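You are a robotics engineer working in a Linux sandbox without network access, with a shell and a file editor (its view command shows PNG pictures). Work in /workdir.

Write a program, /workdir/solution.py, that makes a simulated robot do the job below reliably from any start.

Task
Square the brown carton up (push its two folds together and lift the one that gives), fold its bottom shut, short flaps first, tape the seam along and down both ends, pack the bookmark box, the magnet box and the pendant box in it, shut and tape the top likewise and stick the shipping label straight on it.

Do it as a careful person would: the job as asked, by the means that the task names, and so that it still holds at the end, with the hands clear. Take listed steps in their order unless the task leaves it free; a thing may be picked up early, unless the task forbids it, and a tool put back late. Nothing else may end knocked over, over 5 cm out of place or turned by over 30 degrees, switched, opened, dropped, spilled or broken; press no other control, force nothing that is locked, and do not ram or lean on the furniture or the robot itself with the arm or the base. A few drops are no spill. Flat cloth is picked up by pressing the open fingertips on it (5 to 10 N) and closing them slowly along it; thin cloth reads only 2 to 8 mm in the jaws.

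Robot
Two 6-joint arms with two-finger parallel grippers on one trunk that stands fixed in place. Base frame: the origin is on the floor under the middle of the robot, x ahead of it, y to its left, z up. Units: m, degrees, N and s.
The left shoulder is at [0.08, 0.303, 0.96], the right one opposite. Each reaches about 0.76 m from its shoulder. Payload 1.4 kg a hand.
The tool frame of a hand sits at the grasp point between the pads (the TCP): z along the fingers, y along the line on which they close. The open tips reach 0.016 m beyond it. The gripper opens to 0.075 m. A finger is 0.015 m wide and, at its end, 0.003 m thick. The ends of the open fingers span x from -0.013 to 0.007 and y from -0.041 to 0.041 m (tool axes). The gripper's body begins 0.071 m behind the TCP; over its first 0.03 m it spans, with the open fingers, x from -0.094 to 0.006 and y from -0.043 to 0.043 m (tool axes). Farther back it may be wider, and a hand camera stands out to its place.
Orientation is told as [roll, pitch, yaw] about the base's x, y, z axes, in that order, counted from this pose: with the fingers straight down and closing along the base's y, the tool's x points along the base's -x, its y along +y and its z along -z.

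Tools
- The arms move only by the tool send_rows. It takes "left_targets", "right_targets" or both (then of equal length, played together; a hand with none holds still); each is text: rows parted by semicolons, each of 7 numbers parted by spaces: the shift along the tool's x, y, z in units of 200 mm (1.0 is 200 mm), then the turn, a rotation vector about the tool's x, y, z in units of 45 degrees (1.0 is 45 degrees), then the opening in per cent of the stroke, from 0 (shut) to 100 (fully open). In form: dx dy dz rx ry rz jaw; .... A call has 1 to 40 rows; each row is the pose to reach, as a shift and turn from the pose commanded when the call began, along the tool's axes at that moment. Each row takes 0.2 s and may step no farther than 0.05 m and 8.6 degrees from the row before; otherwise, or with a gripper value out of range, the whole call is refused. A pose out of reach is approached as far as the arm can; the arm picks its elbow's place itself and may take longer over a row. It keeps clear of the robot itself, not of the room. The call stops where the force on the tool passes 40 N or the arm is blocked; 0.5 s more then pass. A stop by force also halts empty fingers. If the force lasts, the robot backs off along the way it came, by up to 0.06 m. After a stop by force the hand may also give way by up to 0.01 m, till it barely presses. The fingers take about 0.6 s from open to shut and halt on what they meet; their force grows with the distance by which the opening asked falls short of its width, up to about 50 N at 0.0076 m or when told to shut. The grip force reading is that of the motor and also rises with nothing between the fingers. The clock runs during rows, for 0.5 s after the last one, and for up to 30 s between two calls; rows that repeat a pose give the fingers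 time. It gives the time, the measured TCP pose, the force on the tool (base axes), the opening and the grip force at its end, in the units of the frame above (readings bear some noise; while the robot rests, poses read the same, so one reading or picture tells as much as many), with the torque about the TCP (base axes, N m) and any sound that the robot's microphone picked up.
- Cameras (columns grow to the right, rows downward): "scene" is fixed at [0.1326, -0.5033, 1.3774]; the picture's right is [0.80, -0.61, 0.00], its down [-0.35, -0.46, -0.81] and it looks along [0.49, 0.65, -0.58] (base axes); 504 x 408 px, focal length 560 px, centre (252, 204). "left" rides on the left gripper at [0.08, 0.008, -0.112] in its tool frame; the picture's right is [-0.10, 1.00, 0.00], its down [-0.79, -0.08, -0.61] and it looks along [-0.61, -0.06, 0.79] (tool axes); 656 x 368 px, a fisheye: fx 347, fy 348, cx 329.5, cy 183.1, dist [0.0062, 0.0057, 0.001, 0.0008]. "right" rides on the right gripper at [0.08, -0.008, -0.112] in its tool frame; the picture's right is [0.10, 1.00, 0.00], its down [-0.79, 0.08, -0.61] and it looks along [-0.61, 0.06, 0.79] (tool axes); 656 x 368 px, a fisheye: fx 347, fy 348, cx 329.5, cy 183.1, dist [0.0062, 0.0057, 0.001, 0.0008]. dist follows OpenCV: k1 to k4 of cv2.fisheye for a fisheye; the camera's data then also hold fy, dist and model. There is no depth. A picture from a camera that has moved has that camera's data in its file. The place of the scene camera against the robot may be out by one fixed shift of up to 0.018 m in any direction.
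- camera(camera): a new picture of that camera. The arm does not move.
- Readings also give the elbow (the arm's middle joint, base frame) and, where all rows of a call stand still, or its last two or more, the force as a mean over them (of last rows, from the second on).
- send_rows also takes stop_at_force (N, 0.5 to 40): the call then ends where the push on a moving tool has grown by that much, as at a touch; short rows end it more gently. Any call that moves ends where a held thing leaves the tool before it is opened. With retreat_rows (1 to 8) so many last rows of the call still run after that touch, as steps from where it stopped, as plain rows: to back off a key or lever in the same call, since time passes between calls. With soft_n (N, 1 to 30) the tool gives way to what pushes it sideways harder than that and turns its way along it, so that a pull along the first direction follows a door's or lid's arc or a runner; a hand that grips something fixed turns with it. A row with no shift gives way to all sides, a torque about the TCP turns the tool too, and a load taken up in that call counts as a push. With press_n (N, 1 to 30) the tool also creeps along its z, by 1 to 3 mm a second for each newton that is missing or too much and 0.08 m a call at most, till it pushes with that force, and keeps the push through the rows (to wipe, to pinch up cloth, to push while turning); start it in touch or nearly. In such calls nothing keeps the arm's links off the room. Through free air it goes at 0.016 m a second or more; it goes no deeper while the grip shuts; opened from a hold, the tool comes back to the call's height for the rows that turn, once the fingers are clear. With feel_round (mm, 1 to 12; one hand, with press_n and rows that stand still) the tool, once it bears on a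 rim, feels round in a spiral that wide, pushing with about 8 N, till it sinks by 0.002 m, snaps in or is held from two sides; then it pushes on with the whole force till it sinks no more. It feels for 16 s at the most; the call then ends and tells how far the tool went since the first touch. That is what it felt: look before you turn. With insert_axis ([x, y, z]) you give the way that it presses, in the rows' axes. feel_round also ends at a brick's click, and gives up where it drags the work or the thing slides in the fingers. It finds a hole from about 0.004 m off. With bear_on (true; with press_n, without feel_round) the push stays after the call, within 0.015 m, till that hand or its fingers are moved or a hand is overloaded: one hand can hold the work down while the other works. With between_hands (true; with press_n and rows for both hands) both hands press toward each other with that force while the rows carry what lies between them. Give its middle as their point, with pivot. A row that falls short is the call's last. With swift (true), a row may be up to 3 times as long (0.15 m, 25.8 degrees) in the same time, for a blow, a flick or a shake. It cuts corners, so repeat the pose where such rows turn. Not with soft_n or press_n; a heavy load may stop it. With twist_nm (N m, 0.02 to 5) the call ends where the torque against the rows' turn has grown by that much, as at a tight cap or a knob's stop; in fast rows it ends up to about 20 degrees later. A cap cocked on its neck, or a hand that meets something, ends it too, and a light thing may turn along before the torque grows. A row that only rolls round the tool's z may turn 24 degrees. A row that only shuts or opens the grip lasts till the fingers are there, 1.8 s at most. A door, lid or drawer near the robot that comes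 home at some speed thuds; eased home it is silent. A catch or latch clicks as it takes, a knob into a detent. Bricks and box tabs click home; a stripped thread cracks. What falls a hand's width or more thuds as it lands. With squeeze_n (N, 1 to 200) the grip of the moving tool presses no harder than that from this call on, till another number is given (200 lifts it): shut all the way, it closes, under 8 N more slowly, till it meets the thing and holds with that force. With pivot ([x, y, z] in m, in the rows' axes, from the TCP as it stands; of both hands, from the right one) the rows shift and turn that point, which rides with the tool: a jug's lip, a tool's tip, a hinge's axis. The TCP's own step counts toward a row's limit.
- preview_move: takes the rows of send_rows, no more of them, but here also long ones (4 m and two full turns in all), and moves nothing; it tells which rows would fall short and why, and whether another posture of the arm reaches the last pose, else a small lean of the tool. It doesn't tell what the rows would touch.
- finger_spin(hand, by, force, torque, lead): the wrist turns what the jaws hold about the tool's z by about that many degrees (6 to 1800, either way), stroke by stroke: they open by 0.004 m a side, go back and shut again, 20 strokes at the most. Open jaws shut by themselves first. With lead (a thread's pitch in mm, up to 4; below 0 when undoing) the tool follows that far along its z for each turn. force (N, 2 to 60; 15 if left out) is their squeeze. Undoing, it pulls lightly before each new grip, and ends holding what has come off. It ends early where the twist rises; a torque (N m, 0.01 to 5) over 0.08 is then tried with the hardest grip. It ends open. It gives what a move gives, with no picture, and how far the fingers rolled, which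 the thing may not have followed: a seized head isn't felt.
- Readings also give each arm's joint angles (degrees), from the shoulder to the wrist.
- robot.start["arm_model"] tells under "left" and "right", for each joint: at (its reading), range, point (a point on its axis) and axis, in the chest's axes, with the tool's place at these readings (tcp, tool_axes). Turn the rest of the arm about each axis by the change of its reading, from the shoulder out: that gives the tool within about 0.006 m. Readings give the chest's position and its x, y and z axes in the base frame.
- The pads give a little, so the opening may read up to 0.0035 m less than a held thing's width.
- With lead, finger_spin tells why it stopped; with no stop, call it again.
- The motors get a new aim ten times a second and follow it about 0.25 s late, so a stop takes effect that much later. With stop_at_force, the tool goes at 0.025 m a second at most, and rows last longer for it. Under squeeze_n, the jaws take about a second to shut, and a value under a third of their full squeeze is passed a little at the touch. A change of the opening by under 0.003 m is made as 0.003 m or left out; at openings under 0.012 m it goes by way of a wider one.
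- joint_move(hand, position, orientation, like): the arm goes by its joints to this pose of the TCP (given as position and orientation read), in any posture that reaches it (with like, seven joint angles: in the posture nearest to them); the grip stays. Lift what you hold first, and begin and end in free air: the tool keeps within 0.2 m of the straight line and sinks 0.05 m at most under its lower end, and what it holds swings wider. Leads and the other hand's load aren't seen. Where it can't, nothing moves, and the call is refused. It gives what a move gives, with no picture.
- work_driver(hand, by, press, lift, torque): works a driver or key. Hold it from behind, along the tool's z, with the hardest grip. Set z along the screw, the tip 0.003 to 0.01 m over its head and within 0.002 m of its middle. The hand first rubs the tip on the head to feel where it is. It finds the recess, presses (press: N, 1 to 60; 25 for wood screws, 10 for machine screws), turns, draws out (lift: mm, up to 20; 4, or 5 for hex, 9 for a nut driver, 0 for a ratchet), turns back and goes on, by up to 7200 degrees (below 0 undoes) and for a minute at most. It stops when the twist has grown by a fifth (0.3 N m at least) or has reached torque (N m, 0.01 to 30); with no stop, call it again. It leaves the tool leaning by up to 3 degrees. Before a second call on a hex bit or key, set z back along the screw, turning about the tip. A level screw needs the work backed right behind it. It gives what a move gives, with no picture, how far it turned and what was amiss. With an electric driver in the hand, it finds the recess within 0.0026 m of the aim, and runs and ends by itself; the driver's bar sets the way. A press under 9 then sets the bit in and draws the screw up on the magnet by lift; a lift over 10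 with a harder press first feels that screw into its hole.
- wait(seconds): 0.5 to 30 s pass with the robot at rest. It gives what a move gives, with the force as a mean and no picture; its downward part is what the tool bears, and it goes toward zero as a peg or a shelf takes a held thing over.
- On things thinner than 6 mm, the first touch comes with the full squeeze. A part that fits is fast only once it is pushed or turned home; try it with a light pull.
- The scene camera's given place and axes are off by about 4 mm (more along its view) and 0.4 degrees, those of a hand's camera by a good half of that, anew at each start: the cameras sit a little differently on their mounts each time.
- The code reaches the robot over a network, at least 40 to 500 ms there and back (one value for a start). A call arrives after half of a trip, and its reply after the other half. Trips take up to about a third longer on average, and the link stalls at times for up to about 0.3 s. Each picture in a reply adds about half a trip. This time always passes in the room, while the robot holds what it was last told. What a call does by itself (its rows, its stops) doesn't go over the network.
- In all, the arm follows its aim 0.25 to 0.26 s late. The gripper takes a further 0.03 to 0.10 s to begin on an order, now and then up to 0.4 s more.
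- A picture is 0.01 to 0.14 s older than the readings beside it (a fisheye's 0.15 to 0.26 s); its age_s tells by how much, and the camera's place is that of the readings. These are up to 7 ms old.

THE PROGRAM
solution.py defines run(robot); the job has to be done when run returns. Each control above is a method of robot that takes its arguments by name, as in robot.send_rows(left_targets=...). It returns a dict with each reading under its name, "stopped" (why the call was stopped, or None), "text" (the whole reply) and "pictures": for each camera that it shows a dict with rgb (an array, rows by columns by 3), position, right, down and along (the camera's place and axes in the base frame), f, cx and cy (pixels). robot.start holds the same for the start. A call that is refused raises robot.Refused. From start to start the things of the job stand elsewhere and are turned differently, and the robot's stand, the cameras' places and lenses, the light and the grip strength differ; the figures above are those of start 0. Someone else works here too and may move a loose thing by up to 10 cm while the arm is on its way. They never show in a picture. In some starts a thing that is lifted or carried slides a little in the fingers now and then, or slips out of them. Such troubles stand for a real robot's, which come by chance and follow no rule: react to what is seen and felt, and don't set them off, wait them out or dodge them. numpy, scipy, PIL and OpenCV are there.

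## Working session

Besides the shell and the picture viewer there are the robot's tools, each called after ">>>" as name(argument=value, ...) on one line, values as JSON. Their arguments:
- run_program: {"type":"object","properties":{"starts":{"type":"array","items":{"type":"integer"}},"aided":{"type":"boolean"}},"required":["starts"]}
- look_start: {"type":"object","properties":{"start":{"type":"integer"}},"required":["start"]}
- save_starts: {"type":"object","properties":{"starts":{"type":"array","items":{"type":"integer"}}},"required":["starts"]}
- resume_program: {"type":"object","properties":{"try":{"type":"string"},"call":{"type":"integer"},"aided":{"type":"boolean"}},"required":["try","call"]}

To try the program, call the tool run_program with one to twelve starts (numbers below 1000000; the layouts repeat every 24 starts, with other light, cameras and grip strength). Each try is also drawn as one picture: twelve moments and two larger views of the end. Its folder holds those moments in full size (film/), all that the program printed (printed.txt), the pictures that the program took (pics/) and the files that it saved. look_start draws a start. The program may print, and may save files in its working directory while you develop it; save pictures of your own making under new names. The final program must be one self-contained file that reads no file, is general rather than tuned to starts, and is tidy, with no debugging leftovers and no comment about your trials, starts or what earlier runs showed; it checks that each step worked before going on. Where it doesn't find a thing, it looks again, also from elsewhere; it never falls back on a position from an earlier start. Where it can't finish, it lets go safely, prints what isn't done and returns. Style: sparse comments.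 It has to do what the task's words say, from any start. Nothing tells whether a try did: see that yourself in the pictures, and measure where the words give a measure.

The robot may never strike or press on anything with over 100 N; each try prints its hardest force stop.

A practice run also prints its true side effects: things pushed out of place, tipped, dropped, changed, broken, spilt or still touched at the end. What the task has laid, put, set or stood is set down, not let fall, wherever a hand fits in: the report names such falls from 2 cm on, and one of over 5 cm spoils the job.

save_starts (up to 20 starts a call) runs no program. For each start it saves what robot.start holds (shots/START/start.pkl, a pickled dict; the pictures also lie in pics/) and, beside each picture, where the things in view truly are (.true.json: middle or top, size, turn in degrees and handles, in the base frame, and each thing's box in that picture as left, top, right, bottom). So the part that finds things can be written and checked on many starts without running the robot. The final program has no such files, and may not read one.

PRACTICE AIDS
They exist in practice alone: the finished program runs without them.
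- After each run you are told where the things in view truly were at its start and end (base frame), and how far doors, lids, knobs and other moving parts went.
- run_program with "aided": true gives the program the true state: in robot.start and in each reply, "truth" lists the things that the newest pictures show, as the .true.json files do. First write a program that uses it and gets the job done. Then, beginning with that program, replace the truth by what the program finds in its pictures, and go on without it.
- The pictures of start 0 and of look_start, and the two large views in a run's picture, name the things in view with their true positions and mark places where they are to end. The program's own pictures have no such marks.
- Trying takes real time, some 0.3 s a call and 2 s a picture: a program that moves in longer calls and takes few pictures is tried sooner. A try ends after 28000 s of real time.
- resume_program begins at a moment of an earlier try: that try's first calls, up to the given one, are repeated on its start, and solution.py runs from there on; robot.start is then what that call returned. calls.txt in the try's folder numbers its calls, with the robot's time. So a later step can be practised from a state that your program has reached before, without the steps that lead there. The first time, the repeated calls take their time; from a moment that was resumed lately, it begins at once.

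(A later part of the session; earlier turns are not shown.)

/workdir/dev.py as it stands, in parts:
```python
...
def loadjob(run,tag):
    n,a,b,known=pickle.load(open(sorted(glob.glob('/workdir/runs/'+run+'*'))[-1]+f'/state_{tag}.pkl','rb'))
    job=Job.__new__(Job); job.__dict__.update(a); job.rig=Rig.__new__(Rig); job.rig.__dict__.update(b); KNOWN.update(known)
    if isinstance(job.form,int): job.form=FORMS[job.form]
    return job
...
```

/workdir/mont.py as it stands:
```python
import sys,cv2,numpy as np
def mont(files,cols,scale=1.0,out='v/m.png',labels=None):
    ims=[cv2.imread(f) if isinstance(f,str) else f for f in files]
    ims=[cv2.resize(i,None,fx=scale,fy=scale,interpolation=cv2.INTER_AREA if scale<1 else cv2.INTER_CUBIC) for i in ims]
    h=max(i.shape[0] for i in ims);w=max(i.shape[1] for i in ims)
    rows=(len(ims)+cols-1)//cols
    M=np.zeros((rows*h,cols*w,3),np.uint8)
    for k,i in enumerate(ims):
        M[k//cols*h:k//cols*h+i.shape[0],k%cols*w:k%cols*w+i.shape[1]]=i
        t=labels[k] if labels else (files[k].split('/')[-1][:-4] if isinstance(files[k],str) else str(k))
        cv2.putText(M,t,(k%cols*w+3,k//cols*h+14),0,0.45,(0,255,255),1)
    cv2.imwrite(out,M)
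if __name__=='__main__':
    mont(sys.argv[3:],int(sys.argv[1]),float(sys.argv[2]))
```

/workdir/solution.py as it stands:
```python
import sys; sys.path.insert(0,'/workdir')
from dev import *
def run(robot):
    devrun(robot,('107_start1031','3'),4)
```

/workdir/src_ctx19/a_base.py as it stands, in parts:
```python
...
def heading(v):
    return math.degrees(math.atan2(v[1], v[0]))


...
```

```bash
cd /workdir && sed -n 1,200p src/g_things.py
```

```text
# ---------------------------------------------------------------- the things and how they are found

BOXES = {"bookmark": ("purple", vec(0.15, 0.045, 0.022)), "magnet": ("teal", vec(0.1, 0.052, 0.03)),
         "pendant": ("yellow", vec(0.054, 0.054, 0.034))}
LABEL_HALF, FEEDER_TOP = vec(0.057, 0.038), 0.075
HALF_L, HALF_W = 0.1135, 0.0785
FOLD_A, FOLD_B, FLAP_END = -0.11, 0.26, 0.126


def flat_edges():
    low, high = 0.0068, 0.0122
    rims = [strand((FOLD_B, -0.048, high), (FOLD_B, 0.048, high), EX), strand((FOLD_A, -0.048, low), (FOLD_A, 0.048, low), -EX)]
    slots = []
    for s in (-1, 1):
        rims += [strand((FOLD_A, s * 0.1238, low), (0.04, s * 0.1238, high), s * EY),
                 strand((0.042, s * FLAP_END, high), (FOLD_B, s * FLAP_END, high), s * EY),
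                 strand((0.258, s * 0.052, high), (0.258, s * 0.124, high), EX),
                 strand((-0.106, s * 0.052, low), (-0.106, s * 0.124, low), -EX)]
        slots.append(strand((0.04, s * 0.052, high), (0.04, s * 0.124, high), EX))
    return np.vstack(rims), np.vstack(slots)


FLAT_RIMS, FLAT_SLOTS = flat_edges()


def around(T, spread, step):
    return heading(T[:3, 0]) + np.arange(-spread, spread + 1, step)


def sharpest(views, point, count=3):
    """The views that see a point and its surroundings from nearest and steepest."""
    ring = point + np.array([(0, 0, 0)] + [(0.05 * cos(a), 0.05 * sin(a), 0) for a in range(0, 360, 45)])

    def merit(view):
        ray = view.T[:3, 3] - point
        return (1 - sample(view.hidden, view.project(ring), 1.0).mean()) ** 3 * ray[2] / norm(ray) ** 2

    return sorted(views, key=merit, reverse=True)[:count]


def pixels(view, T, length):
    return int(np.clip(view.f[0] * length / norm(view.T[:3, 3] - T[:3, 3]), 3, 31))


def spot_flat(views, near=None, spread=0.0):
    middle = (FOLD_A + FOLD_B) / 2
    yaws = np.arange(-165, -15, 3) if near is None else around(near, 12, 2)
    T, score = search(views, "brown", TABLE + 0.01, lambda x, y: rectangle(x, y, (FOLD_B - middle, FLAP_END), 0.03),
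                      0.26, yaws, None if near is None else apply(near, (middle, 0, 0)), spread)
    return T @ pose((-middle, 0, 0)) if score > 0.25 else None


def find_flat(views):
    T = spot_flat(views)
    if T is not None:
        T, share = refine(views, [v.field("warm") for v in views], FLAT_RIMS, T)
        return T if share > 0.45 else None


def box_field(view, colour, T):
    """A box's pixels: those of about its colour, and its print, which is brighter than the table round it."""
    ring = view.project(apply(T, [(r * cos(a), r * sin(a), 0) for r in (0.07, 0.1) for a in range(0, 360, 10)]))
    grey = (sample(view.saturation, ring) < 0.15) & (sample(view.hidden, ring, 1.0) < 0.01)
    table = np.median(sample(view.light, ring)[grey] if grey.any() else view.light)
    vivid = (np.abs(wrap(view.hue - HUES[colour][0])) < 40) * (view.saturation / HUES[colour][2] - 0.25) / 0.6
    close = cv2.distanceTransform((vivid < 0.4).astype(np.uint8), cv2.DIST_L2, 3) < 2 * pixels(view, T, 0.009)
    return filled(np.clip(np.maximum(vivid, close * (view.light - table - 0.15) / 0.3), 0, 1), pixels(view, T, 0.01))


def find_box(views, name, near=None, spread=0.14):
    colour, size = BOXES[name]
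    T, score = search(views, colour, TABLE + size[2] * 0.8, lambda x, y: rectangle(x, y, size / 2), size[0] / 2 + 0.04,
                      np.arange(0, 90 if size[0] == size[1] else 180, 6), near, spread, 7, 0.1)
    if score < 0.18:
        return None
    views = sharpest(views, T[:3, 3])
    corners = size * np.array([(x, y, z) for x in (-0.5, 0, 0.5) for y in (-0.5, 0.5) for z in (0, 1)])
    top = size * np.array([(x, y, 1) for x in np.linspace(-0.45, 0.45, 12) for y in np.linspace(-0.45, 0.45, 12)])
    starts = [vec(0, 0, yaw) for yaw in ((0, -30, 30) if size[0] == size[1] else (0,))]
    for some in (views, views[:1])[:len(views)]:
        fields = [box_field(v, colour, T) for v in some]
        covers = [coverage(v, f, 2) for v, f in zip(some, fields)]
        x = highest(climb(lambda x: sum(c(apply(slid(T, x), corners)) for c in covers), x, np.diag([3, 3, 2])) for x in starts)[1]
        found, share = refine(some, fields, cuboid(size * (-0.5, -0.5, 0), size * (0.5, 0.5, 1), 0.004), slid(T, x), (6, 4, 3))
        hued = sample(some[0].field(colour, 5), some[0].project(apply(found, top))).mean()
        print(f"      box {name} {len(some)} {score:.2f} {x} {share:.2f} {hued:.2f}")  # DEBUG
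        if share > 0.45 and hued > 0.05:
            return found
    return None


INSIDE = np.array([(x, y, 0.035) for x in np.linspace(-0.1, 0.1, 21) for y in np.linspace(-0.065, 0.065, 14)])


def box_area(view, name, C):
    """How much of a box's colour shows inside the carton, as a share of the box's top."""
    colour, size = BOXES[name]
    area = sample(view.field(colour, 9), view.project(apply(C, INSIDE))).sum() * 1e-4
    print(f"      inside {name} {area / (size[0] * size[1]):.2f}")  # DEBUG
    return area / (size[0] * size[1])


def disc(x, y, radius, *levels):
    return np.array([(x + radius * cos(a), y + radius * sin(a), z) for a in range(0, 360, 20) for z in levels])


HUB, OVERTURNED = vec(0.037, 0.0075, 0.055), pose((0, 0, 0.058), rot(EX, 180))
GUN_EDGES = np.vstack([circle(HUB, 0.038), cuboid((-0.152, -0.0285, 0.013), (-0.03, -0.0075, 0.045))])
GUN_EDGES = GUN_EDGES[GUN_EDGES[:, 0] != -0.03]
GUN_RED = (circle(HUB, 0.026)[:, :3], chain((-0.145, -0.018, 0.045), (-0.035, -0.018, 0.045), 45))
GUN_PLATE = np.array([(-0.037, 0.022, 0), (0.066, 0.024, 0), (0.146, -0.046, 0), (0.139, -0.054, 0), (-0.037, -0.033, 0)])
GUN_SOLIDS = (("red", np.array(list(itertools.product((-0.152, -0.09, -0.022), (-0.0285, -0.0075), (0.013, 0.045))))),
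              ("tape", disc(*HUB[:2], 0.053, 0.005, 0.053)),
              ("tape", np.array([(x, y, z) for x, y in ((0.085, 0.01), (0.125, -0.062), (0.14, -0.062)) for z in (0.005, 0.053)])))
# The gun rests on its plate, overturned, or on either edge; then its handle may droop over the table's rim.
GUN_RESTS = [np.eye(4), pose((0, 0, 0.056), rot(EY, -4) @ rot(EX, 180))] + [
    pose((HUB[0], 0, height), rot(EY, -droop) @ rot(EX, side)) @ pose(-vec(*HUB[:2], 0.029))
    for side, droop, height in ((-90, 21, 0.053), (90, 7, 0.058), (-90, 40, 0.053), (90, 30, 0.053))]


def red_share(views, points):
    return np.max([sample(v.field("red", 3) * (1 - v.hidden), v.project(points)) for v in views], 0).mean()


def spot_gun(views, near, yaws):
    """The gun on its plate; its handle alone only confirms a known pose."""
    def stencil(x, y):
        hub = np.hypot(x - HUB[0], y - HUB[1])
        return np.where(hub < 0.062, (hub < 0.036) * 0.6 - (hub > 0.043), rectangle(x + 0.09, y + 0.018, (0.06, 0.011)))

    T, score = search(views, "red", TABLE + 0.048, stencil, 0.18, yaws, None if near is None else near[:3, 3], 0.14)
    if score < 0.25:
        return None
    views = sharpest(views, T[:3, 3])
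    T, share = refine(views, [v.field("red", 3) for v in views], GUN_EDGES, T)
    hub, handle = (red_share(views, apply(T, part)) for part in GUN_RED)
    return T if share > 0.4 and handle > 0.5 and (hub > 0.2 or near is not None and gap(T, near)[0] < 0.025) else None


def gun_painter(view):
    """A function that draws the gun at a pose; it gives the areas that should be red and tape, and how much of them is."""
    free, *fields = (cv2.resize(image * (1 - view.hidden), None, fx=0.5, fy=0.5, interpolation=cv2.INTER_AREA)
                     for image in (1, view.field("red", 3), view.field("tape", 3)))

    def paint(G):
        eye, mask = apply(inv(G), view.T[:3, 3]), np.zeros(free.shape, np.uint8)
        parts = sorted(GUN_SOLIDS, key=lambda part: -norm(part[1].mean(0) - eye))
        if not 0 < eye[2] < HUB[2]:
            parts += [("red", disc(*HUB[:2], 0.038, np.clip(eye[2], 0.005, HUB[2])))] + [("plate", GUN_PLATE)] * int(eye[2] < 0)
        for colour, points in parts:
            uv = np.clip(view.project(apply(G, points)), -500, 1200)
            cv2.fillConvexPoly(mask, cv2.convexHull((uv * 8 - 4).astype(np.int32)), ("plate", "red", "tape").index(colour), shift=4)
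        return np.array([(free[mask == k].sum(), field[mask == k].sum()) for k, field in enumerate(fields, 1)]).T

    return paint


def find_gun(views, near=None):
    """The gun's pose, whichever way it rests."""
    plain = None if near is None else spot_gun(views, near, around(near, 15, 5))
    if plain is not None and gap(plain, near)[0] < 0.025:
        return plain
    plain = spot_gun(views, near, np.arange(-180, 180, 5))
    handle, score = search(views, "red", TABLE + 0.035, lambda x, y: rectangle(x, y, (0.055, 0.014)), 0.09, np.arange(0, 180, 6),
                           None if near is None else near[:3, 3], 0.22)
    if score < 0.25:
        return plain
    views = sharpest(views, handle[:3, 3])
    painters = [gun_painter(view) for view in views]

    def merit(G):
        return sum(((-0.45, 1) @ paint(G)) @ (1, 0.5) for paint in painters)

    def fitted(rest, T):
        value, x = climb(lambda x: merit(slid(T, x) @ pose(EX * 0.05) @ rest), vec(-50, 0, 0), np.diag([4, 4, 2]))
        return value, slid(T, x) @ pose(EX * 0.05) @ rest

    starts = [handle @ flat_pose(0, 0, yaw, 0) @ pose(EX * 0.085) for yaw in (0, 180)]
    starts += [flat_pose(*T[:2, 3], heading(T[:3, 0])) for T in (near, plain) if T is not None]
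    G = highest(fitted(rest, T) for rest in GUN_RESTS for T in starts)[1]
    due, there = sum(paint(G) for paint in painters)
    if plain is None or G[2, 2] < 0.9: print("      gun", err(plain, None), err(G, None), G[2, 1:3].round(1), due.round(), (there / (due + 1)).round(2))  # DEBUG
    sure = ((there > due * (0.72, 0.4)).all() and due.min() > 150 and red_share(views, apply(G, GUN_RED[1] - EZ * 0.016)) > 0.6
            and min(sample(v.hidden, v.project(apply(G, GUN_SOLIDS[1][1])), 1.0).mean() for v in views) < 0.45)
    if not sure or G[2, 2] > 0.9 and plain is not None:
        return plain
    return G @ inv(GUN_RESTS[1]) @ OVERTURNED if G[2, 2] < -0.9 else G


def find_label(views, near=None, spread=0.14):
    """The label's pose on the table below it; x runs from its free end into the feeder."""
    def stencil(x, y):
        shape = rectangle(x, y, LABEL_HALF, 0.014)
        return shape * ((shape > 0) | (x > -0.025))

    T, score = search(views, "white", TABLE + FEEDER_TOP, stencil, 0.095, np.arange(-100, 101, 5), near, spread)
    return fit_label(sharpest(views, T[:3, 3] + EZ * FEEDER_TOP), T, (12, 8, 5, 3)) if score > 0.4 else None


def fit_label(views, T, reaches=(30, 20, 10, 6, 3)):
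```

```bash
cd /workdir && cat sl.sh; cat go.sh; ls runs/107_start1017 | head; W=200 T=120 X="zzzz" ./sl.sh 107 1017 9 | head -90
```

```text
#!/bin/bash
# sl.sh RUN START STEP
awk "/^-- $3 /,/^== $3 /" /workdir/runs/$1_start$2/log.txt | grep -v "${X:-zzzz}" | sed 's/  */ /g' | cut -c1-${W:-170} | head -${T:-40}
#!/bin/bash
# go.sh [rundir tag [upto]]
cd /workdir
if [ -z "$1" ]; then A=""; else R=$(basename $(ls -d runs/$1_* | head -1)); [ -n "$4" ] && R=$1_start$4; A=",('$R','$2'),${3:-99}"; python3 -c "
import sys; sys.path.insert(0,'/workdir')
from dev import *
print('$R call',pickle.load(open('/workdir/runs/$R/state_$2.pkl','rb'))[0])"; fi
cat > solution.py <<E
import sys; sys.path.insert(0,'/workdir')
from dev import *
def run(robot):
    devrun(robot$A)
E
calls.txt
film
film.png
log.txt
pics
printed.txt
solution.py
state_0.pkl
state_1.pkl
state_10.pkl
-- 9 packing the pendant box 04:59:50
 fit right [-3.2 -3.1 -1.4 0. -0.1] 0.83
 box pendant 1 0.54 [ 0. -15. 6.] 1.02 0.29
 !#463 {'right hand out of reach, approached as far as the arm can': 'row 1 (row 1: the arm is stretched; short by 0.0 m and 5.0 degrees)'}
 travel off right None [0.03 0.819] [-0.018 0.007 -0.023]
 box pendant 1 0.55 [ -1.5 -15. -1. ] 0.98 0.26
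 box pendant 1 0.44 [ 15. -16.5 -44. ] 0.45 0.58
 box pendant 1 0.32 [-15. 21. 10.] 0.50 0.54
 box pendant 1 0.72 [ 0. 12. 26.] 0.32 0.81
 box pendant 1 0.67 [ -6. -12. 31.] 0.57 0.69
[#487 859s] drag | l p=[0.368 0.278 1.033] e=[ 0. -0. -2.] F=[-0.8 -0.8 -1.4] o=0.0 | r p=[ 0.63 -0.633 0.8 ] e=[26. -6. 36.] F=[ 0.2 0.7 10.7] o=0.0
 box pendant 1 0.74 [ 0. 10.5 -14. ] 0.22 0.77
 box pendant 1 0.68 [ -3. -6. -19.] 0.58 0.70
 box pendant 1 0.43 [-12. 12. -19.] 1.12 0.60
 box pendant 1 0.79 [12. 4.5 -4. ] 0.60 0.79
 box pendant 1 0.27 [-22.5 13.5 71. ] 0.68 0.45
 box pendant 1 0.80 [10.5 1.5 -6. ] 0.57 0.81
 box pendant 1 0.24 [-24. 10.5 70. ] 0.71 0.41
 box pendant 1 0.81 [12. 3. -6.] 0.59 0.81
 box pendant 1 0.27 [-18. 12. -20.] 0.45 0.44
 box pendant 1 0.81 [12. 3. -8.] 0.59 0.81
 Failed the pendant box cannot be taken None [ 0.622 -0.545 0.859]
 fit left [10.1 5.2 1.2 0. -0.1] 0.88
 fit right [-6.2 -2.4 -0.1 0. -7.3] 0.89
 fit right [-5.8 -2.2 0.1 -0. -7.3] 0.88
 box pendant 1 0.31 [-21. 12. 70.] 0.70 0.38
 box pendant 1 0.79 [9. 0. 9.] 0.34 0.79
 box pendant 1 0.22 [21. 0. 2.] 0.53 0.52
 travel off right None [0.005 0.683] [ 0. 0.001 -0.005]
 box pendant 1 0.51 [ 7.5 18. 5. ] 0.70 0.61
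 box pendant 1 0.79 [15. 3. -4.] 0.56 0.80
 box pendant 1 0.30 [-22.5 13.5 -21. ] 0.72 0.43
 box pendant 1 0.78 [15. 0. -8.] 0.54 0.79
 box pendant 1 0.36 [ 9. 22.5 8. ] 0.69 0.44
 box pendant 1 0.79 [12. 3. -6.] 0.57 0.79
 box pendant 1 0.37 [ 9. 10.5 6. ] 0.92 0.61
 travel off right None [0.006 0.484] [-0.001 0.002 -0.006]
 box pendant 1 0.77 [12. 4.5 -2. ] 0.53 0.79
 box pendant 1 0.26 [-24. 13.5 -21. ] 0.80 0.28
 travel off right None [0.006 0.447] [-0. 0.002 -0.005]
 box pendant 1 0.73 [-12. 3. 0.] 0.35 0.88
 box pendant 1 0.58 [ 6. 7.5 27. ] 0.62 0.68
[#578 1080s] drag | l p=[0.367 0.276 1.035] e=[ 0. -2. 1.] F=[-0.4 0.5 -1.5] o=0.0 | r p=[ 0.558 -0.468 0.762] e=[ 0. 2. -5.] F=[ 1.7 0.2 -0.9] o=0.0
 travel off right None [0.005 0.73 ] [-0. 0.001 -0.005]
 box pendant 1 0.64 [ -4.5 -25.5 65. ] 1.00 0.34
 Failed the pendant box cannot be taken None [ 0.499 -0.42 0.894]
 fit left [10.2 0.6 -0.3 0. -0.7] 0.94
 fit right [-3.3 -0. 0.1 0. -5.2] 0.75
 fit right [-3.6 -0.6 0.3 0. -5.4] 0.74
 travel off right None [0.005 1.127] [-0.002 -0.001 0.005]
 box pendant 1 0.42 [16.5 3. -2. ] 1.00 0.67
 box pendant 1 0.62 [15. 0. -2.] 1.02 0.87
 box pendant 1 0.96 [-1.5 -1.5 -3. ] 1.00 1.00
 travel off right None [0.007 1.005] [ 0.001 -0.002 0.006]
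[#624 1164s] seat | r p=[ 0.455 -0.155 0.817] e=[ 4. -1. 2.] F=[-3.9 -1.3 -0.8] o=53.2
 inside pendant 1.42
 carton true-in-frame [-6. 14. 52.] yaw 1.3 z-axis [-1. -0.03 0. ] kb=90 fb=90 lb=90 lW=88 rb=90 | gun -11 -17 -33.0
 cpu 63
== 9 done at call 631, 1172 s
```

```bash
cd /workdir && cat src/j_place.py
```

```text
# ---------------------------------------------------------------- the work place

BODY = [Block(pose((-0.1, 0, 0.45)), (0.25, 0.6, 0.45)), Block(pose((-0.1, 0, 0.45)), (0.273, 0.6, 0.42)),
        Block(pose((-0.05, 0, 1.1)), (0.09, 0.1, 0.4))]
GUN_PARTS = (((-0.085, -0.018, 0.029), (0.07, 0.013, 0.029)), ((0.037, 0.0075, 0.029), (0.053, 0.053, 0.029)),
             ((0.12, -0.04, 0.029), (0.035, 0.025, 0.029)))
FLAT_BULK = ((0.075, 0, 0.006), (0.185, FLAP_END, 0.006))


def rest_pose(hand):
    return arm_frames(hand, vec(4, 0, 92, 68, 90, 0))[-1]


def lying(T, size):
    return Block(up(T, size[2] / 2), np.asarray(size) / 2)


def gun_blocks(G):
    return [Block(G @ pose(centre), half) for centre, half in GUN_PARTS]


def beside(balls, blocks):
    return min([1.0] + [float((b.distance(balls[:, :3]) - balls[:, 3]).min()) for b in blocks])


def footprint(C, hand, T):
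    """The room, lined up with the frame C, that a hand at T takes near the table."""
    balls = placed(inv(C), np.vstack([arm_balls(hand, T, 0), placed(T, tip_balls(0))]))
    low = balls[balls[:, 2] - balls[:, 3] < 0.048]
    a, b = (low[:, :3] - low[:, 3:]).min(0), (low[:, :3] + low[:, 3:]).max(0)
    return Block(C @ pose((a + b) / 2), (b - a) / 2 + (0.004, 0.004, 0.1))


def first_good(options, score, enough):
    """The first option that scores enough, else the best; and its score."""
    best = (None, -1.0)
    for option in options:
        value = score(option)
        if value > best[1]:
            best = (option, value)
        if value >= enough:
            break
    return best


class Place:
    """What stands where, how to look at it, and free travel between it."""

    def __init__(self, robot):
        self.rig = Rig(robot)
        self.boxes, self.gun, self.label, self.carton = {}, None, None, None
        self.form, self.shear, self.folded, self.bulk = None, 88.0, 0.0, FLAT_BULK
        self.edge, self.wall, self.back = None, 0.41, 0.39
        self.load, self.carried, self.station = dict.fromkeys(HANDS), None, None
        self.gun_home = self.gun_turned = self.bending = None

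    def blocks(self, *skip):
        out = BODY + [Block(pose((0.4, self.wall + 0.5, 1.0)), (1.0, 0.5, 1.0)),
                      Block(self.edge @ pose((self.back, 0, 0), rot(EY, 20)) @ pose((0.2, 0, 0.1)), (0.2, 0.32, 0.25))]
        out += [lying(T, BOXES[name][1]) for name, T in self.boxes.items() if name not in skip]
        if self.gun is not None and "gun" not in skip:
            out += gun_blocks(self.gun)
        if self.label is not None and "label" not in skip:
            out += [lying(self.label @ pose((0.026, 0, 0)), (0.12, 0.118, FEEDER_TOP)), Block(up(self.label, FEEDER_TOP), (*LABEL_HALF, 0))]
        if self.carton is not None and "carton" not in skip:
            out.append(Block(self.carton @ pose(self.bulk[0]), self.bulk[1]))
        return out

    def on_table(self, points):
        """How far the points stay behind the table's front edge."""
        return float(apply(inv(self.edge), points[..., :3])[..., 0].min())

    def slack(self, hand, poses, blocks, jaw=0.0, partner=None):
        """The least clearance (m) over some poses; a degree of room in the joints counts as 2 mm."""
        least = room(hand, *poses) * 0.002
        for T in poses if least > 0 else ():
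            balls = arm_balls(hand, T, jaw)
            least = min(least, clearance(balls, blocks), beside(placed(T, tip_balls(jaw)), blocks),
                        1.0 if partner is None else apart(balls, partner))
            if least > 0 and beside(balls, BODY) < 0.045:
                # The robot keeps clear of itself by its own readings.
                least = min(least, beside(arm_balls(hand, self.rig.corrected(hand, T, -1), jaw), BODY))
        return least

    def partner(self, hand):
        """The other arm: where it is, and where the robot takes it to be from this one."""
        h, rig = other(hand), self.rig
        balls = np.vstack([arm_balls(h, rig.at[h], rig.jaw[h]),
                           arm_balls(h, rig.read[h], rig.jaw[h]) + (rig.at[hand] - rig.read[hand])[:, 3]])
        return balls if self.load[h] is None else np.vstack([balls, placed(rig.at[h], self.load[h])])

    def travel(self, hand, goal, jaw=None, extra=()):
        rig, load, blocks, stops = self.rig, self.load[hand], self.blocks() + list(extra), 0
        for attempt in range(5):
            way = free_way(hand, rig.cmd[hand], goal, blocks, self.partner(hand), load, rig.jaw[hand] if jaw is None else jaw, stops)
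            stop = rig.move(speed=0.2 if load is None else 0.14, turn=40, jaw=jaw, **{hand: way})
            off = gap(rig.at[hand], goal)
            held_up = stop or off[0] > 0.035 or off[1] > 10
            if off[0] > 0.005 and load is None or held_up: print("  travel off", hand, stop, np.round(off, 3), (rig.at[hand] - goal)[:3, 3])  # DEBUG
            if not held_up and (off[0] < 0.008 or load is not None or attempt > stops):
                return
            rig.resync(hand)
            if held_up:
                stops += 1
                steps = [shifted(rig.cmd[hand], 0.025 * unit(d)) for d in itertools.product((-1, 0, 1), (-1, 0, 1), (0, 1)) if any(d)]
                rig.move(speed=0.06, **{hand: max(steps, key=lambda T: self.slack(hand, [T], blocks, rig.jaw[hand], self.partner(hand)))})
        raise Failed(f"the {hand} arm does not get through")

    def rest(self, *hands):
        for h in hands:
            if max(gap(self.rig.cmd[h], rest_pose(h))) > 0.01:
                self.travel(h, rest_pose(h), jaw=0.0)

    def back_off(self):
        rig = self.rig
        rig.resync(*HANDS)
        rig.move(speed=0.06, **{h: up(rig.at[h], 0.04) for h in HANDS})

    def snapshot(self, hand):
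        self.rig.wait(0.5)
        return self.rig.look(hand)

    def view_from(self, hand, target, distances=(0.22, 0.3), elevations=(50, 90), near=None, avoid=(), extra=(), show=None, side=EZ):
        """A picture of a point from its given side, in a posture close to near and far from the pictures in avoid."""
        blocks, partner = self.blocks() + list(extra), self.partner(hand)
        q = solve_arm(hand, self.rig.cmd[hand] if near is None else near)[0]

        def cost(T):
            eye = apply(T, CAMERA)
            return (np.abs(solve_arm(hand, T)[0] - q).max() + 600 * max(0, 0.52 - unit(eye - target) @ side)
                    + (0 if show is None else 250 * (1 - in_sight(T, show)))
                    + sum(1500 * max(0, 0.15 - norm(eye - v.T[:3, 3])) for v in avoid))

        for T in sorted(viewpoints(hand, target, distances, elevations, 4000, 0 if show is None else 32), key=cost):
            if self.slack(hand, [T], blocks, partner=partner) > 0.02:
                self.travel(hand, T, jaw=0.0, extra=extra)
                return [self.snapshot(hand)]
        return []

    def seek(self, finder, name, hand, target, views=(), **where):
        """Run a finder on the given pictures, then on new ones from further places."""
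        views = list(views)
        found = finder(views) if views else None
        for attempt in range(4):
            if found is not None:
                return found
            if attempt == 2:
                where.update(distances=(0.3, 0.45), elevations=(35, 90))
            views += self.view_from(hand, target, avoid=views, **where)
            found = finder(views[-1:]) if views else None
            if found is None and attempt:
                found = finder(views + [self.rig.look("scene")])
        if found is None:
            raise Failed(f"the {name} is not to be seen")
        return found

    def hunt(self, finder, name, near, views=(), extra=()):
        """Like seek, but all over the table, beginning near a point."""
        views = list(views)
        spots = [apply(self.edge, (x, y, 0)) for x in (0.1, 0.3) for y in (-0.58, -0.38, -0.14, 0.14, 0.36)]
        spots = [near] + sorted(spots, key=lambda spot: norm(spot - near))
        found = finder(views) if views else None
        while found is None and spots:
            spot = spots.pop(0)
            hand = HANDS[int(spot[1] < 0)]
            self.rest(other(hand))
            new = self.view_from(hand, spot, (0.28, 0.42), (42, 90), extra=extra)
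            views += new
            found = finder(new) if new else None
            found = finder(views) if found is None and len(views) > 1 else found
        if found is None:
            raise Failed(f"the {name} is not to be seen")
        return found

    def inspect(self, finder, old, name, hand, grasp, target, jaw, show=None):
        """Find a thing anew from close by, if possible with the hand already turned for its grasp."""
        T, views = tip_at(target, grasp[:3, :3], (-0.03, 0, 0.105)), []
        if unit(apply(T, CAMERA) - target)[2] > 0.65 and self.slack(hand, [T], self.blocks(), jaw, self.partner(hand)) > 0.012:
            self.travel(hand, T, jaw=jaw)
            views = [self.snapshot(hand)]
        try:
            return self.seek(lambda views: finder(views, old), name, hand, target, views, near=up(grasp, 0.08), show=show)
        except Failed:
            return self.hunt(finder, name, target)

    def set_carton(self, T, form):
        self.carton, self.form = T, form
        self.bulk = ((0, 0, form.half[2]), form.half + 0.003)

    def view_carton(self, hand, finder):
        near = on_end(self.carton, hand, -0.02, self.form.height + 0.03, 20, off=0.05)
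        end = MIRROR[hand] * HALF_L
        show = [(end, y, z) for y in (-0.04, 0.04) for z in np.linspace(0.02, self.form.height - 0.02, 4)]
        show += [self.form.half * (x, y, z) for x in (-1, 1) for y in (-1, 1) for z in (0, 2)]
        return self.seek(finder, "carton", hand, apply(self.carton, (0, 0, self.form.half[2])), distances=(0.33, 0.42),
                         elevations=(32, 55), near=near, show=apply(self.carton, show), side=-inward(self.carton, hand))

    def measure(self, *hands):
        """Find the opened carton anew with each of these hands; returns each picture with its own finding."""
        def finder(views):
            T, shear, share = find_carton(views[-1], self.form, self.carton)
            if share < 0.6 or gap(T, self.carton)[0] > 0.04:
                T, shear, share = find_carton(views[-1], self.form, self.carton, (0, -25, 25, -50, 50))
            T = T @ flat_pose(0, 0, 180 * (T[1, 0] > 0), 0)
            if share > 0.4:
                self.carton = T
            return (views[-1], T, shear) if share > 0.6 and views[-1].name in HANDS else None

        for _ in range(2):
            before, found = self.carton, []
            for h in hands:
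                found.append(self.view_carton(h, finder))
            self.carton, self.shear = blend(found[0][1], found[-1][1], 0.5), (found[0][2] + found[-1][2]) / 2
            if gap(before, self.carton)[0] < 0.04:
                break
        return [f[:2] for f in found]

    def survey(self):
        rig = self.rig
        views = [rig.look(c, data) for c, data in rig.robot.start["pictures"].items()]
        clutter = [Block(pose((0.8, 0, TABLE)), (0.6, 1.0, FEEDER_TOP))]
        for _ in range(3):
            flat = spot_flat(views)
            if flat is None:
                rig.move(**{h: rest_pose(h) for h in HANDS})
                views = [rig.look(c) for c in ("scene",) + HANDS]
                continue
            self.edge = find_table_edge(views, flat)
            if self.edge is None:
                self.edge = flat @ flat_pose(0.075, -FLAP_END, 90, 0)
            self.rest("right", "left")
            views = [self.snapshot(h) for h in HANDS]
            for h in HANDS:
                blocks, partner = self.blocks() + clutter, self.partner(h)
                poses = [T for T in viewpoints(h, apply(flat, FLAT_BULK[0]), (0.29, 0.38), (50, 90), 2500)
                         if abs(T[:3, 1] @ flat[:3, 0]) > 0.45 and self.slack(h, [T], blocks, partner=partner) > 0.022]
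                for T in varied(h, poses, 9, rig.cmd[h]) if poses else ():
                    self.travel(h, T, extra=clutter)
                    views.append(self.snapshot(h))
                self.travel(h, rest_pose(h), extra=clutter)
            views.append(rig.look("scene"))
            self.carton, sound = adjust(rig, views, flat)
            if sound:
                break
            views = views[-1:] + [rig.look(c) for c in HANDS]
        else:
            raise Failed("the flat carton cannot be measured")
        edge = find_table_edge(views, self.carton)
        self.edge = self.edge if edge is None else edge
        left, right = apply(self.edge, (0.22, 0.32, 0)), apply(self.edge, (0.25, -0.35, 0))
        self.label = self.hunt(find_label, "label", left + self.edge[:3, 0] * 0.1, views, clutter)
        for name in BOXES:
            self.boxes[name] = self.hunt(lambda v: find_box(v, name), name + " box", left, views, clutter)
        self.gun = self.hunt(find_gun, "tape gun", right, views, clutter)
        self.widen()

    def widen(self):
        """The wall and the leaflet lie beyond all things."""
        corners = [apply(T, BOXES[name][1] * (a, b, 0)) for name, T in self.boxes.items() for a in (-0.5, 0.5) for b in (-0.5, 0.5)]
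        self.wall = max(self.wall, max(p[1] for p in corners + [apply(self.label, (0, 0.06, 0))]) + 0.07)
        self.back = max(self.back, apply(inv(self.edge), corners)[:, 0].max() + 0.03)
```

```bash
cd /workdir && ls runs/107_start1017/pics | grep -v json | awk -F_ '$1>=455 && $1<=500' | tr '\n' ' '; cat pics.py; grep -n "pendant" runs/107_start1017/log.txt | head -12; python3 - <<'E'
import pickle,sys
sys.path.insert(0,'/workdir')
from dev import *
for tag in ('0','1','8'):
    j=loadjob('107_start1017',tag)
    print(tag,{k:(v[:3,3].round(3),round(heading(v[:3,0]))) for k,v in j.boxes.items()}, j.gun[:3,3].round(3) if j.gun is not None else None)
E
```

```text
455_right.png 456_scene.png 459_right.png 463_left.png 475_right.png 483_right.png 488_right.png 489_scene.png 492_right.png 495_right.png import glob,os,sys
R='/workdir/runs/'+sys.argv[1]; a,b=int(sys.argv[2]),int(sys.argv[3]); flt=sys.argv[6] if len(sys.argv)>6 else ''
calls=[l.split() for l in open(R+'/calls.txt') if l[0].isdigit()]
cams=[int(c[0]) for c in calls if c[3]=='camera']
pics=sorted([os.path.basename(f) for f in glob.glob(R+'/pics/*.png') if not os.path.basename(f).startswith('000')],key=lambda f:int(f.split('_')[0]))
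L=[(c,p) for c,p in zip(cams[len(cams)-len(pics):],pics) if a<=c<=b and flt in p]
print(' '.join(f'{c}={p[:-4]}' for c,p in L)); os.system(f'python3 /workdir/mont.py {sys.argv[4]} {sys.argv[5]} '+' '.join(R+'/pics/'+p for c,p in L))
7:      box pendant 3 0.56 [33.  3.  4.] 0.95 0.28
12:      box pendant 1 0.49 [30.  -1.5  4. ] 1.00 0.31
13:      box pendant 1 0.56 [18.  0.  2.] 1.02 0.25
217:-- 9 packing the pendant box 04:59:50
219:      box pendant 1 0.54 [  0. -15.   6.] 1.02 0.29
222:      box pendant 1 0.55 [ -1.5 -15.   -1. ] 0.98 0.26
223:      box pendant 1 0.44 [ 15.  -16.5 -44. ] 0.45 0.58
224:      box pendant 1 0.32 [-15.  21.  10.] 0.50 0.54
225:      box pendant 1 0.72 [ 0. 12. 26.] 0.32 0.81
226:      box pendant 1 0.67 [ -6. -12.  31.] 0.57 0.69
228:      box pendant 1 0.74 [  0.   10.5 -14. ] 0.22 0.77
229:      box pendant 1 0.68 [ -3.  -6. -19.] 0.58 0.70
0 {'bookmark': (array([0.519, 0.152, 0.74 ]), 89), 'magnet': (array([0.419, 0.063, 0.74 ]), 110), 'pendant': (array([ 0.696, -0.171,  0.74 ]), 3)} [ 0.56  -0.524  0.74 ]
1 {'bookmark': (array([0.519, 0.152, 0.74 ]), 89), 'magnet': (array([0.419, 0.063, 0.74 ]), 110), 'pendant': (array([ 0.61 , -0.575,  0.74 ]), 45)} [ 0.4   -0.592  0.74 ]
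8 {'pendant': (array([ 0.61 , -0.575,  0.74 ]), 45)} [ 0.403 -0.586  0.74 ]
```

```bash
cd /workdir && python3 pics.py 107_start1017 455 496 3 0.8; sed -n 5,20p runs/107_start1017/log.txt | cut -c1-200
```

```text
456=492_right 459=495_right 468=504_right 476=513_right 479=516_right 482=519_right 485=522_right 491=528_right 494=531_right
      box bookmark 3 0.75 [ 3.  -4.5 -1. ] 1.00 0.69
      box magnet 3 0.51 [ 9.  -4.5  1. ] 0.99 0.41
      box pendant 3 0.56 [33.  3.  4.] 0.95 0.28
   flat -19 -9 -0.9 lW=2 | b -9 -11 -0.9 | m -11 -8 -1.4 | p -18 -14 -1.9 | gun -23 -8 -0.1
   cpu 17
== 0 done at call 59, 80 s
-- 1 making room 04:47:20
      box pendant 1 0.49 [30.  -1.5  4. ] 1.00 0.31
      box pendant 1 0.56 [18.  0.  2.] 1.02 0.25
   flat -17 -9 -1.1 lW=2 | b -9 -11 -0.9 | m -11 -8 -1.4 | p -22 -16 -2.0 | gun -26 -11 -2.2
   cpu 8
== 1 done at call 99, 161 s
-- 2 squaring the carton up 04:48:39
   felt {'right': (np.float64(-0.001036072936307031), np.float64(-0.004999999999999997)), 'left': (np.float64(-0.003407367468574396), np.float64(-0.007399999999999996))}
[#120 186s] (2, 0) | l p=[ 0.525 -0.047  0.754] e=[-1. -1.  3.] F=[-1.7  1.5  4.4] o=0.0 | r p=[ 0.49  -0.435  0.763] e=[-2. -0. -2.] F=[ 0.5 -0.4 -1.6] o=0.0
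       lW=2
```

View /workdir/v/m.png

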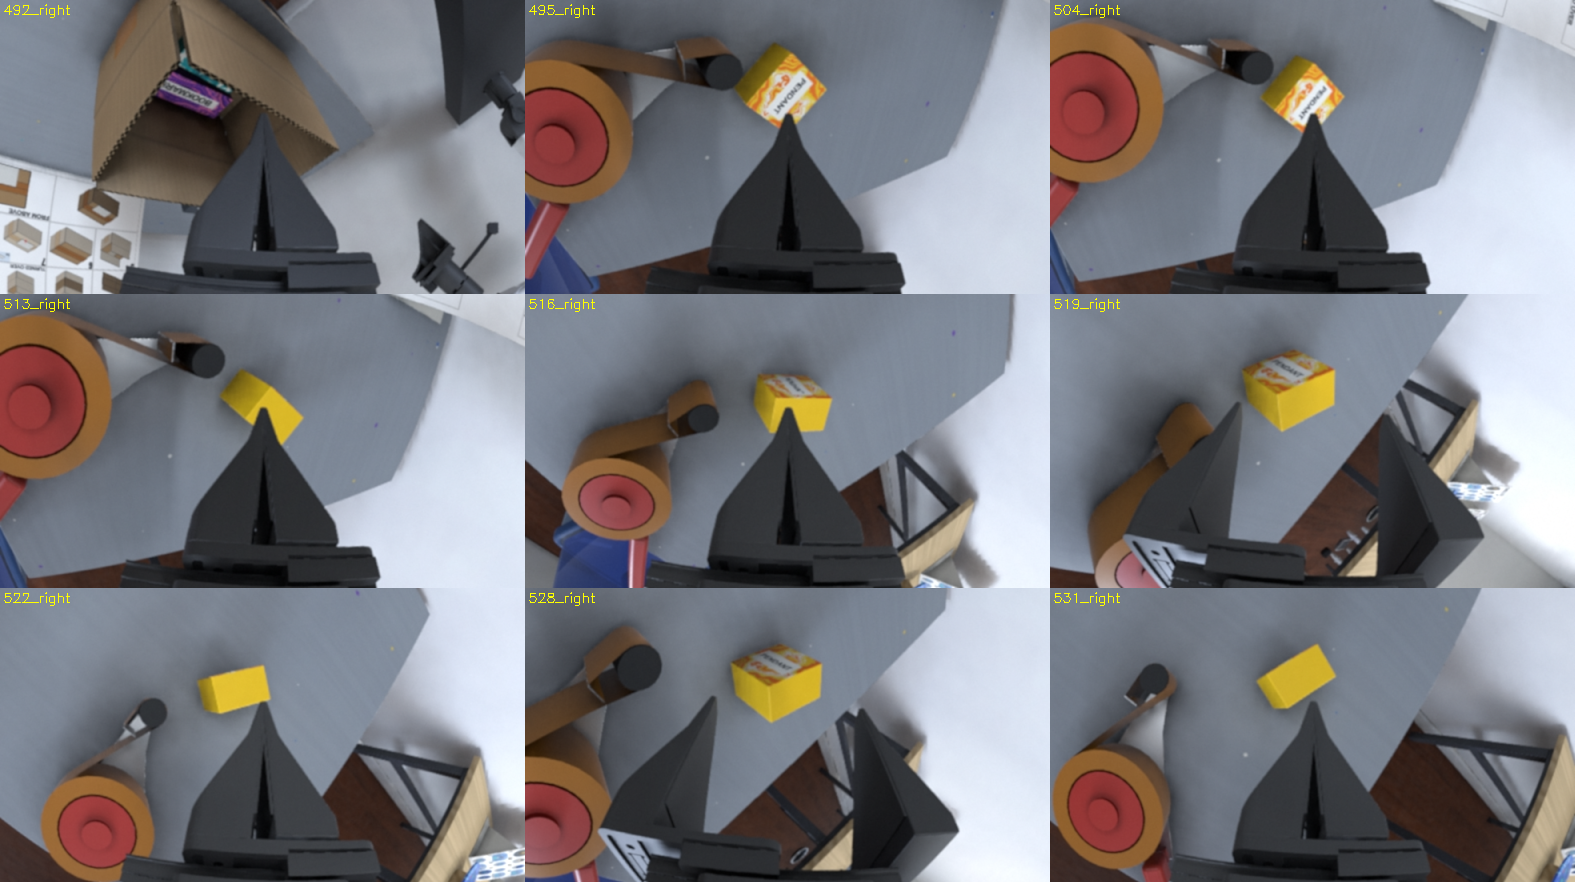

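```bash
cd /workdir && python3 tx.py 107_start1017 459 477 | cut -c1-230; grep -n "def box_grasp" -A14 src/i_poses.py; grep -n "def pressing" -A8 src/i_poses.py;  grep -n "def packing_way" -A22 src/i_poses.py; grep -n "PACKING_OFFSET" src/*.py
```

```text
460 804.0 L [0.3746 0.2847 1.0312] [-0.2 1.4 -1.3] 0.0 R [0.6375 -0.5673 0.8392] [5.8 -41.1 -55.4] [3.0 -1.6 0.4] 0.075  
461 806.8 L [0.3747 0.2847 1.0312] [-0.8 -0.4 -0.9] 0.0 R [0.6472 -0.5727 0.804] [7.8 -43.6 -56.8] [-1.8 1.0 10.8] 0.0748  
462 813.7 L [0.3747 0.2847 1.0312] [-1.0 -0.5 -1.8] 0.0 R [0.652 -0.5742 0.8058] [9.0 -44.6 -58.0] [-2.9 1.3 7.0] 0.0398  
463 815.9 L [0.3747 0.2847 1.0312] [-2.2 -0.4 -1.4] 0.0 R [0.6555 -0.5757 0.8091] [10.2 -45.7 -59.0] [2.5 -0.9 0.2] 0.075  
464 816.9 L [0.3747 0.2847 1.0312] [-1.0 0.4 -0.4] 0.0 R [0.6205 -0.5583 0.8219] [5.2 -40.6 -55.2] [1.5 -0.3 -1.8] 0.075  
465 819.5 L [0.3747 0.2847 1.0312] [-1.0 -0.2 -1.6] 0.0 R [0.5538 -0.5399 0.8614] [34.0 3.1 -80.3] [0.0 0.3 -1.5] 0.0  
466 820.3 L [0.3747 0.2847 1.0312] [-1.1 -0.5 -1.1] 0.0 R [0.5728 -0.5461 0.8889] [35.4 3.0 -80.8] [-4.5 3.7 0.3] 0.0  
467 821.4 L [0.3747 0.2847 1.0312] [-1.2 -0.3 -0.8] 0.0 R [0.5728 -0.5462 0.8892] [35.5 3.0 -80.8] [-2.8 2.6 -0.2] 0.0  
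469 824.0 L [0.3747 0.2847 1.0312] [-1.0 0.7 -1.8] 0.0 R [0.6469 -0.5641 0.8418] [5.0 -41.7 -40.6] [-6.0 2.3 0.4] 0.0746  
470 826.8 L [0.3747 0.2847 1.0312] [-0.4 0.5 -1.6] 0.0 R [0.6572 -0.5637 0.8044] [6.6 -43.9 -41.2] [-0.7 2.2 6.0] 0.0746  
471 831.6 L [0.3747 0.2847 1.0312] [-0.8 0.2 -1.2] 0.0 R [0.6485 -0.5643 0.7918] [4.6 -41.8 -39.9] [-0.5 0.6 -0.1] 0.0334  
472 833.1 L [0.3747 0.2847 1.0312] [-1.6 -0.6 -1.5] 0.0 R [0.6477 -0.5642 0.79] [4.5 -41.6 -39.9] [-1.7 1.0 -0.3] 0.075  
473 834.4 L [0.3747 0.2847 1.0312] [-1.3 0.3 -2.1] 0.0 R [0.6459 -0.5637 0.8475] [4.6 -41.6 -40.0] [-3.2 1.7 -0.9] 0.075  
474 837.2 L [0.3747 0.2846 1.0312] [-0.4 0.1 -0.9] 0.0 R [0.5805 -0.5457 0.8857] [35.2 3.2 -80.7] [4.8 -4.0 -0.5] 0.0  
475 838.3 L [0.3747 0.2846 1.0312] [-1.8 1.2 -1.0] 0.0 R [0.5798 -0.5451 0.8852] [35.0 3.3 -80.7] [3.6 -3.2 0.7] 0.0  
477 840.6 L [0.3747 0.2847 1.0312] [-1.5 -0.5 -1.3] 0.0 R [0.6284 -0.5113 0.8989] [26.9 4.4 -118.6] [4.7 -2.2 0.4] 0.0  
170:def box_grasp(name, turn, lean, offset=0.0):
171-    """The hand in a box's frame; it leans toward its camera's side and grips that much off the middle."""
172-    tips = 0.008 if name == "bookmark" else 0.012
173-    height = tips + 0.016 * cos(lean) + max(0.008 * sin(lean), -0.013 * sin(lean))
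174-    return flat_pose(0, 0, turn, 0) @ pose((offset, 0, height), aim(-EZ * cos(lean) - EX * sin(lean), EX))
175-
176-
177-def pressing(point, bearing, tilt, side):
178-    """Shut fingers with the long edge of their tip on a level face."""
179-    ahead = vec(cos(bearing), sin(bearing), 0)
180-    return tip_at(point, aim(ahead * sin(tilt) - EZ * cos(tilt), side * np.cross(EZ, ahead)))
181-
182-
183-PACKING_OFFSET = 0.016
184-# Across the carton, the level set on, and the hand's tilt toward the robot, which lifts the wrist over the far flap.
177:def pressing(point, bearing, tilt, side):
178-    """Shut fingers with the long edge of their tip on a level face."""
179-    ahead = vec(cos(bearing), sin(bearing), 0)
180-    return tip_at(point, aim(ahead * sin(tilt) - EZ * cos(tilt), side * np.cross(EZ, ahead)))
181-
182-
183-PACKING_OFFSET = 0.016
184-# Across the carton, the level set on, and the hand's tilt toward the robot, which lifts the wrist over the far flap.
185-SEATS = {"bookmark": (0.041, FLOOR, 18), "magnet": (-0.023, FLOOR, 0), "pendant": (-0.016, FLOOR + 0.032, 0)}
188:def packing_way(C, name, lean):
189-    """Poses of the right hand from above the flaps down to the box's seat; the heel goes in before the camera."""
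190-    across, floor, tilt = SEATS[name]
191-    held = box_grasp(name, 0, lean, PACKING_OFFSET)
192-    reach = BOXES[name][1] / 2
193-    height = floor + held[2, 3] * cos(tilt) + 0.6 * reach[1] * sin(tilt) + 0.4 * reach[0] * abs(sin(lean + 7))
194-    height = max(height, 0.047 - 0.1 * sin(tilt))
195-    keys = ((0.03, 0.005, 0.235, 18), (0.03, 0.003, 0.17, 8), (0.03, 0, 0.115, tilt / 2), (0.014, across * 0.8, 0.09, tilt),
196-            (0.014, across, max(0.072, height + 0.008), tilt), (PACKING_OFFSET, across, height, tilt))
197-    return [C @ pose((a, b, z), rot(EX, t) @ box_grasp(name, 0, -7)[:3, :3]) for a, b, z, t in keys]
198-
199-
200-LABEL_PLACE, LABEL_JAW = vec(0, -0.029, SHUT.height), 0.036
201-
202-
203-def label_axes(side, twist, pitch, roll=0.0):
204-    """The hand with its camera on either side; it twists within the pads' plane, so that the label only bends across."""
205-    return aim(EX * cos(pitch) - EZ * sin(pitch), side * EY) @ rot(EY, twist) @ rot(EZ, roll)
206-
207-
208-def peeling(label, side, twist, pitch, roll):
209-    """The left hand's poses: before the label's free end, on it, and on the way out and up."""
210-    keys = ((0.047, 0.012), (0.03, 0), (0, 0), (0.032, 0.005), (0.06, 0.052), (0.06, 0.124))
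src/i_poses.py:183:PACKING_OFFSET = 0.016
src/i_poses.py:191:    held = box_grasp(name, 0, lean, PACKING_OFFSET)
src/i_poses.py:196:            (0.014, across, max(0.072, height + 0.008), tilt), (PACKING_OFFSET, across, height, tilt))
src/k_boxes.py:32:        options = [(turn, lean, PACKING_OFFSET) for lean in PACKING_LEANS for turn in turns(name)]
```

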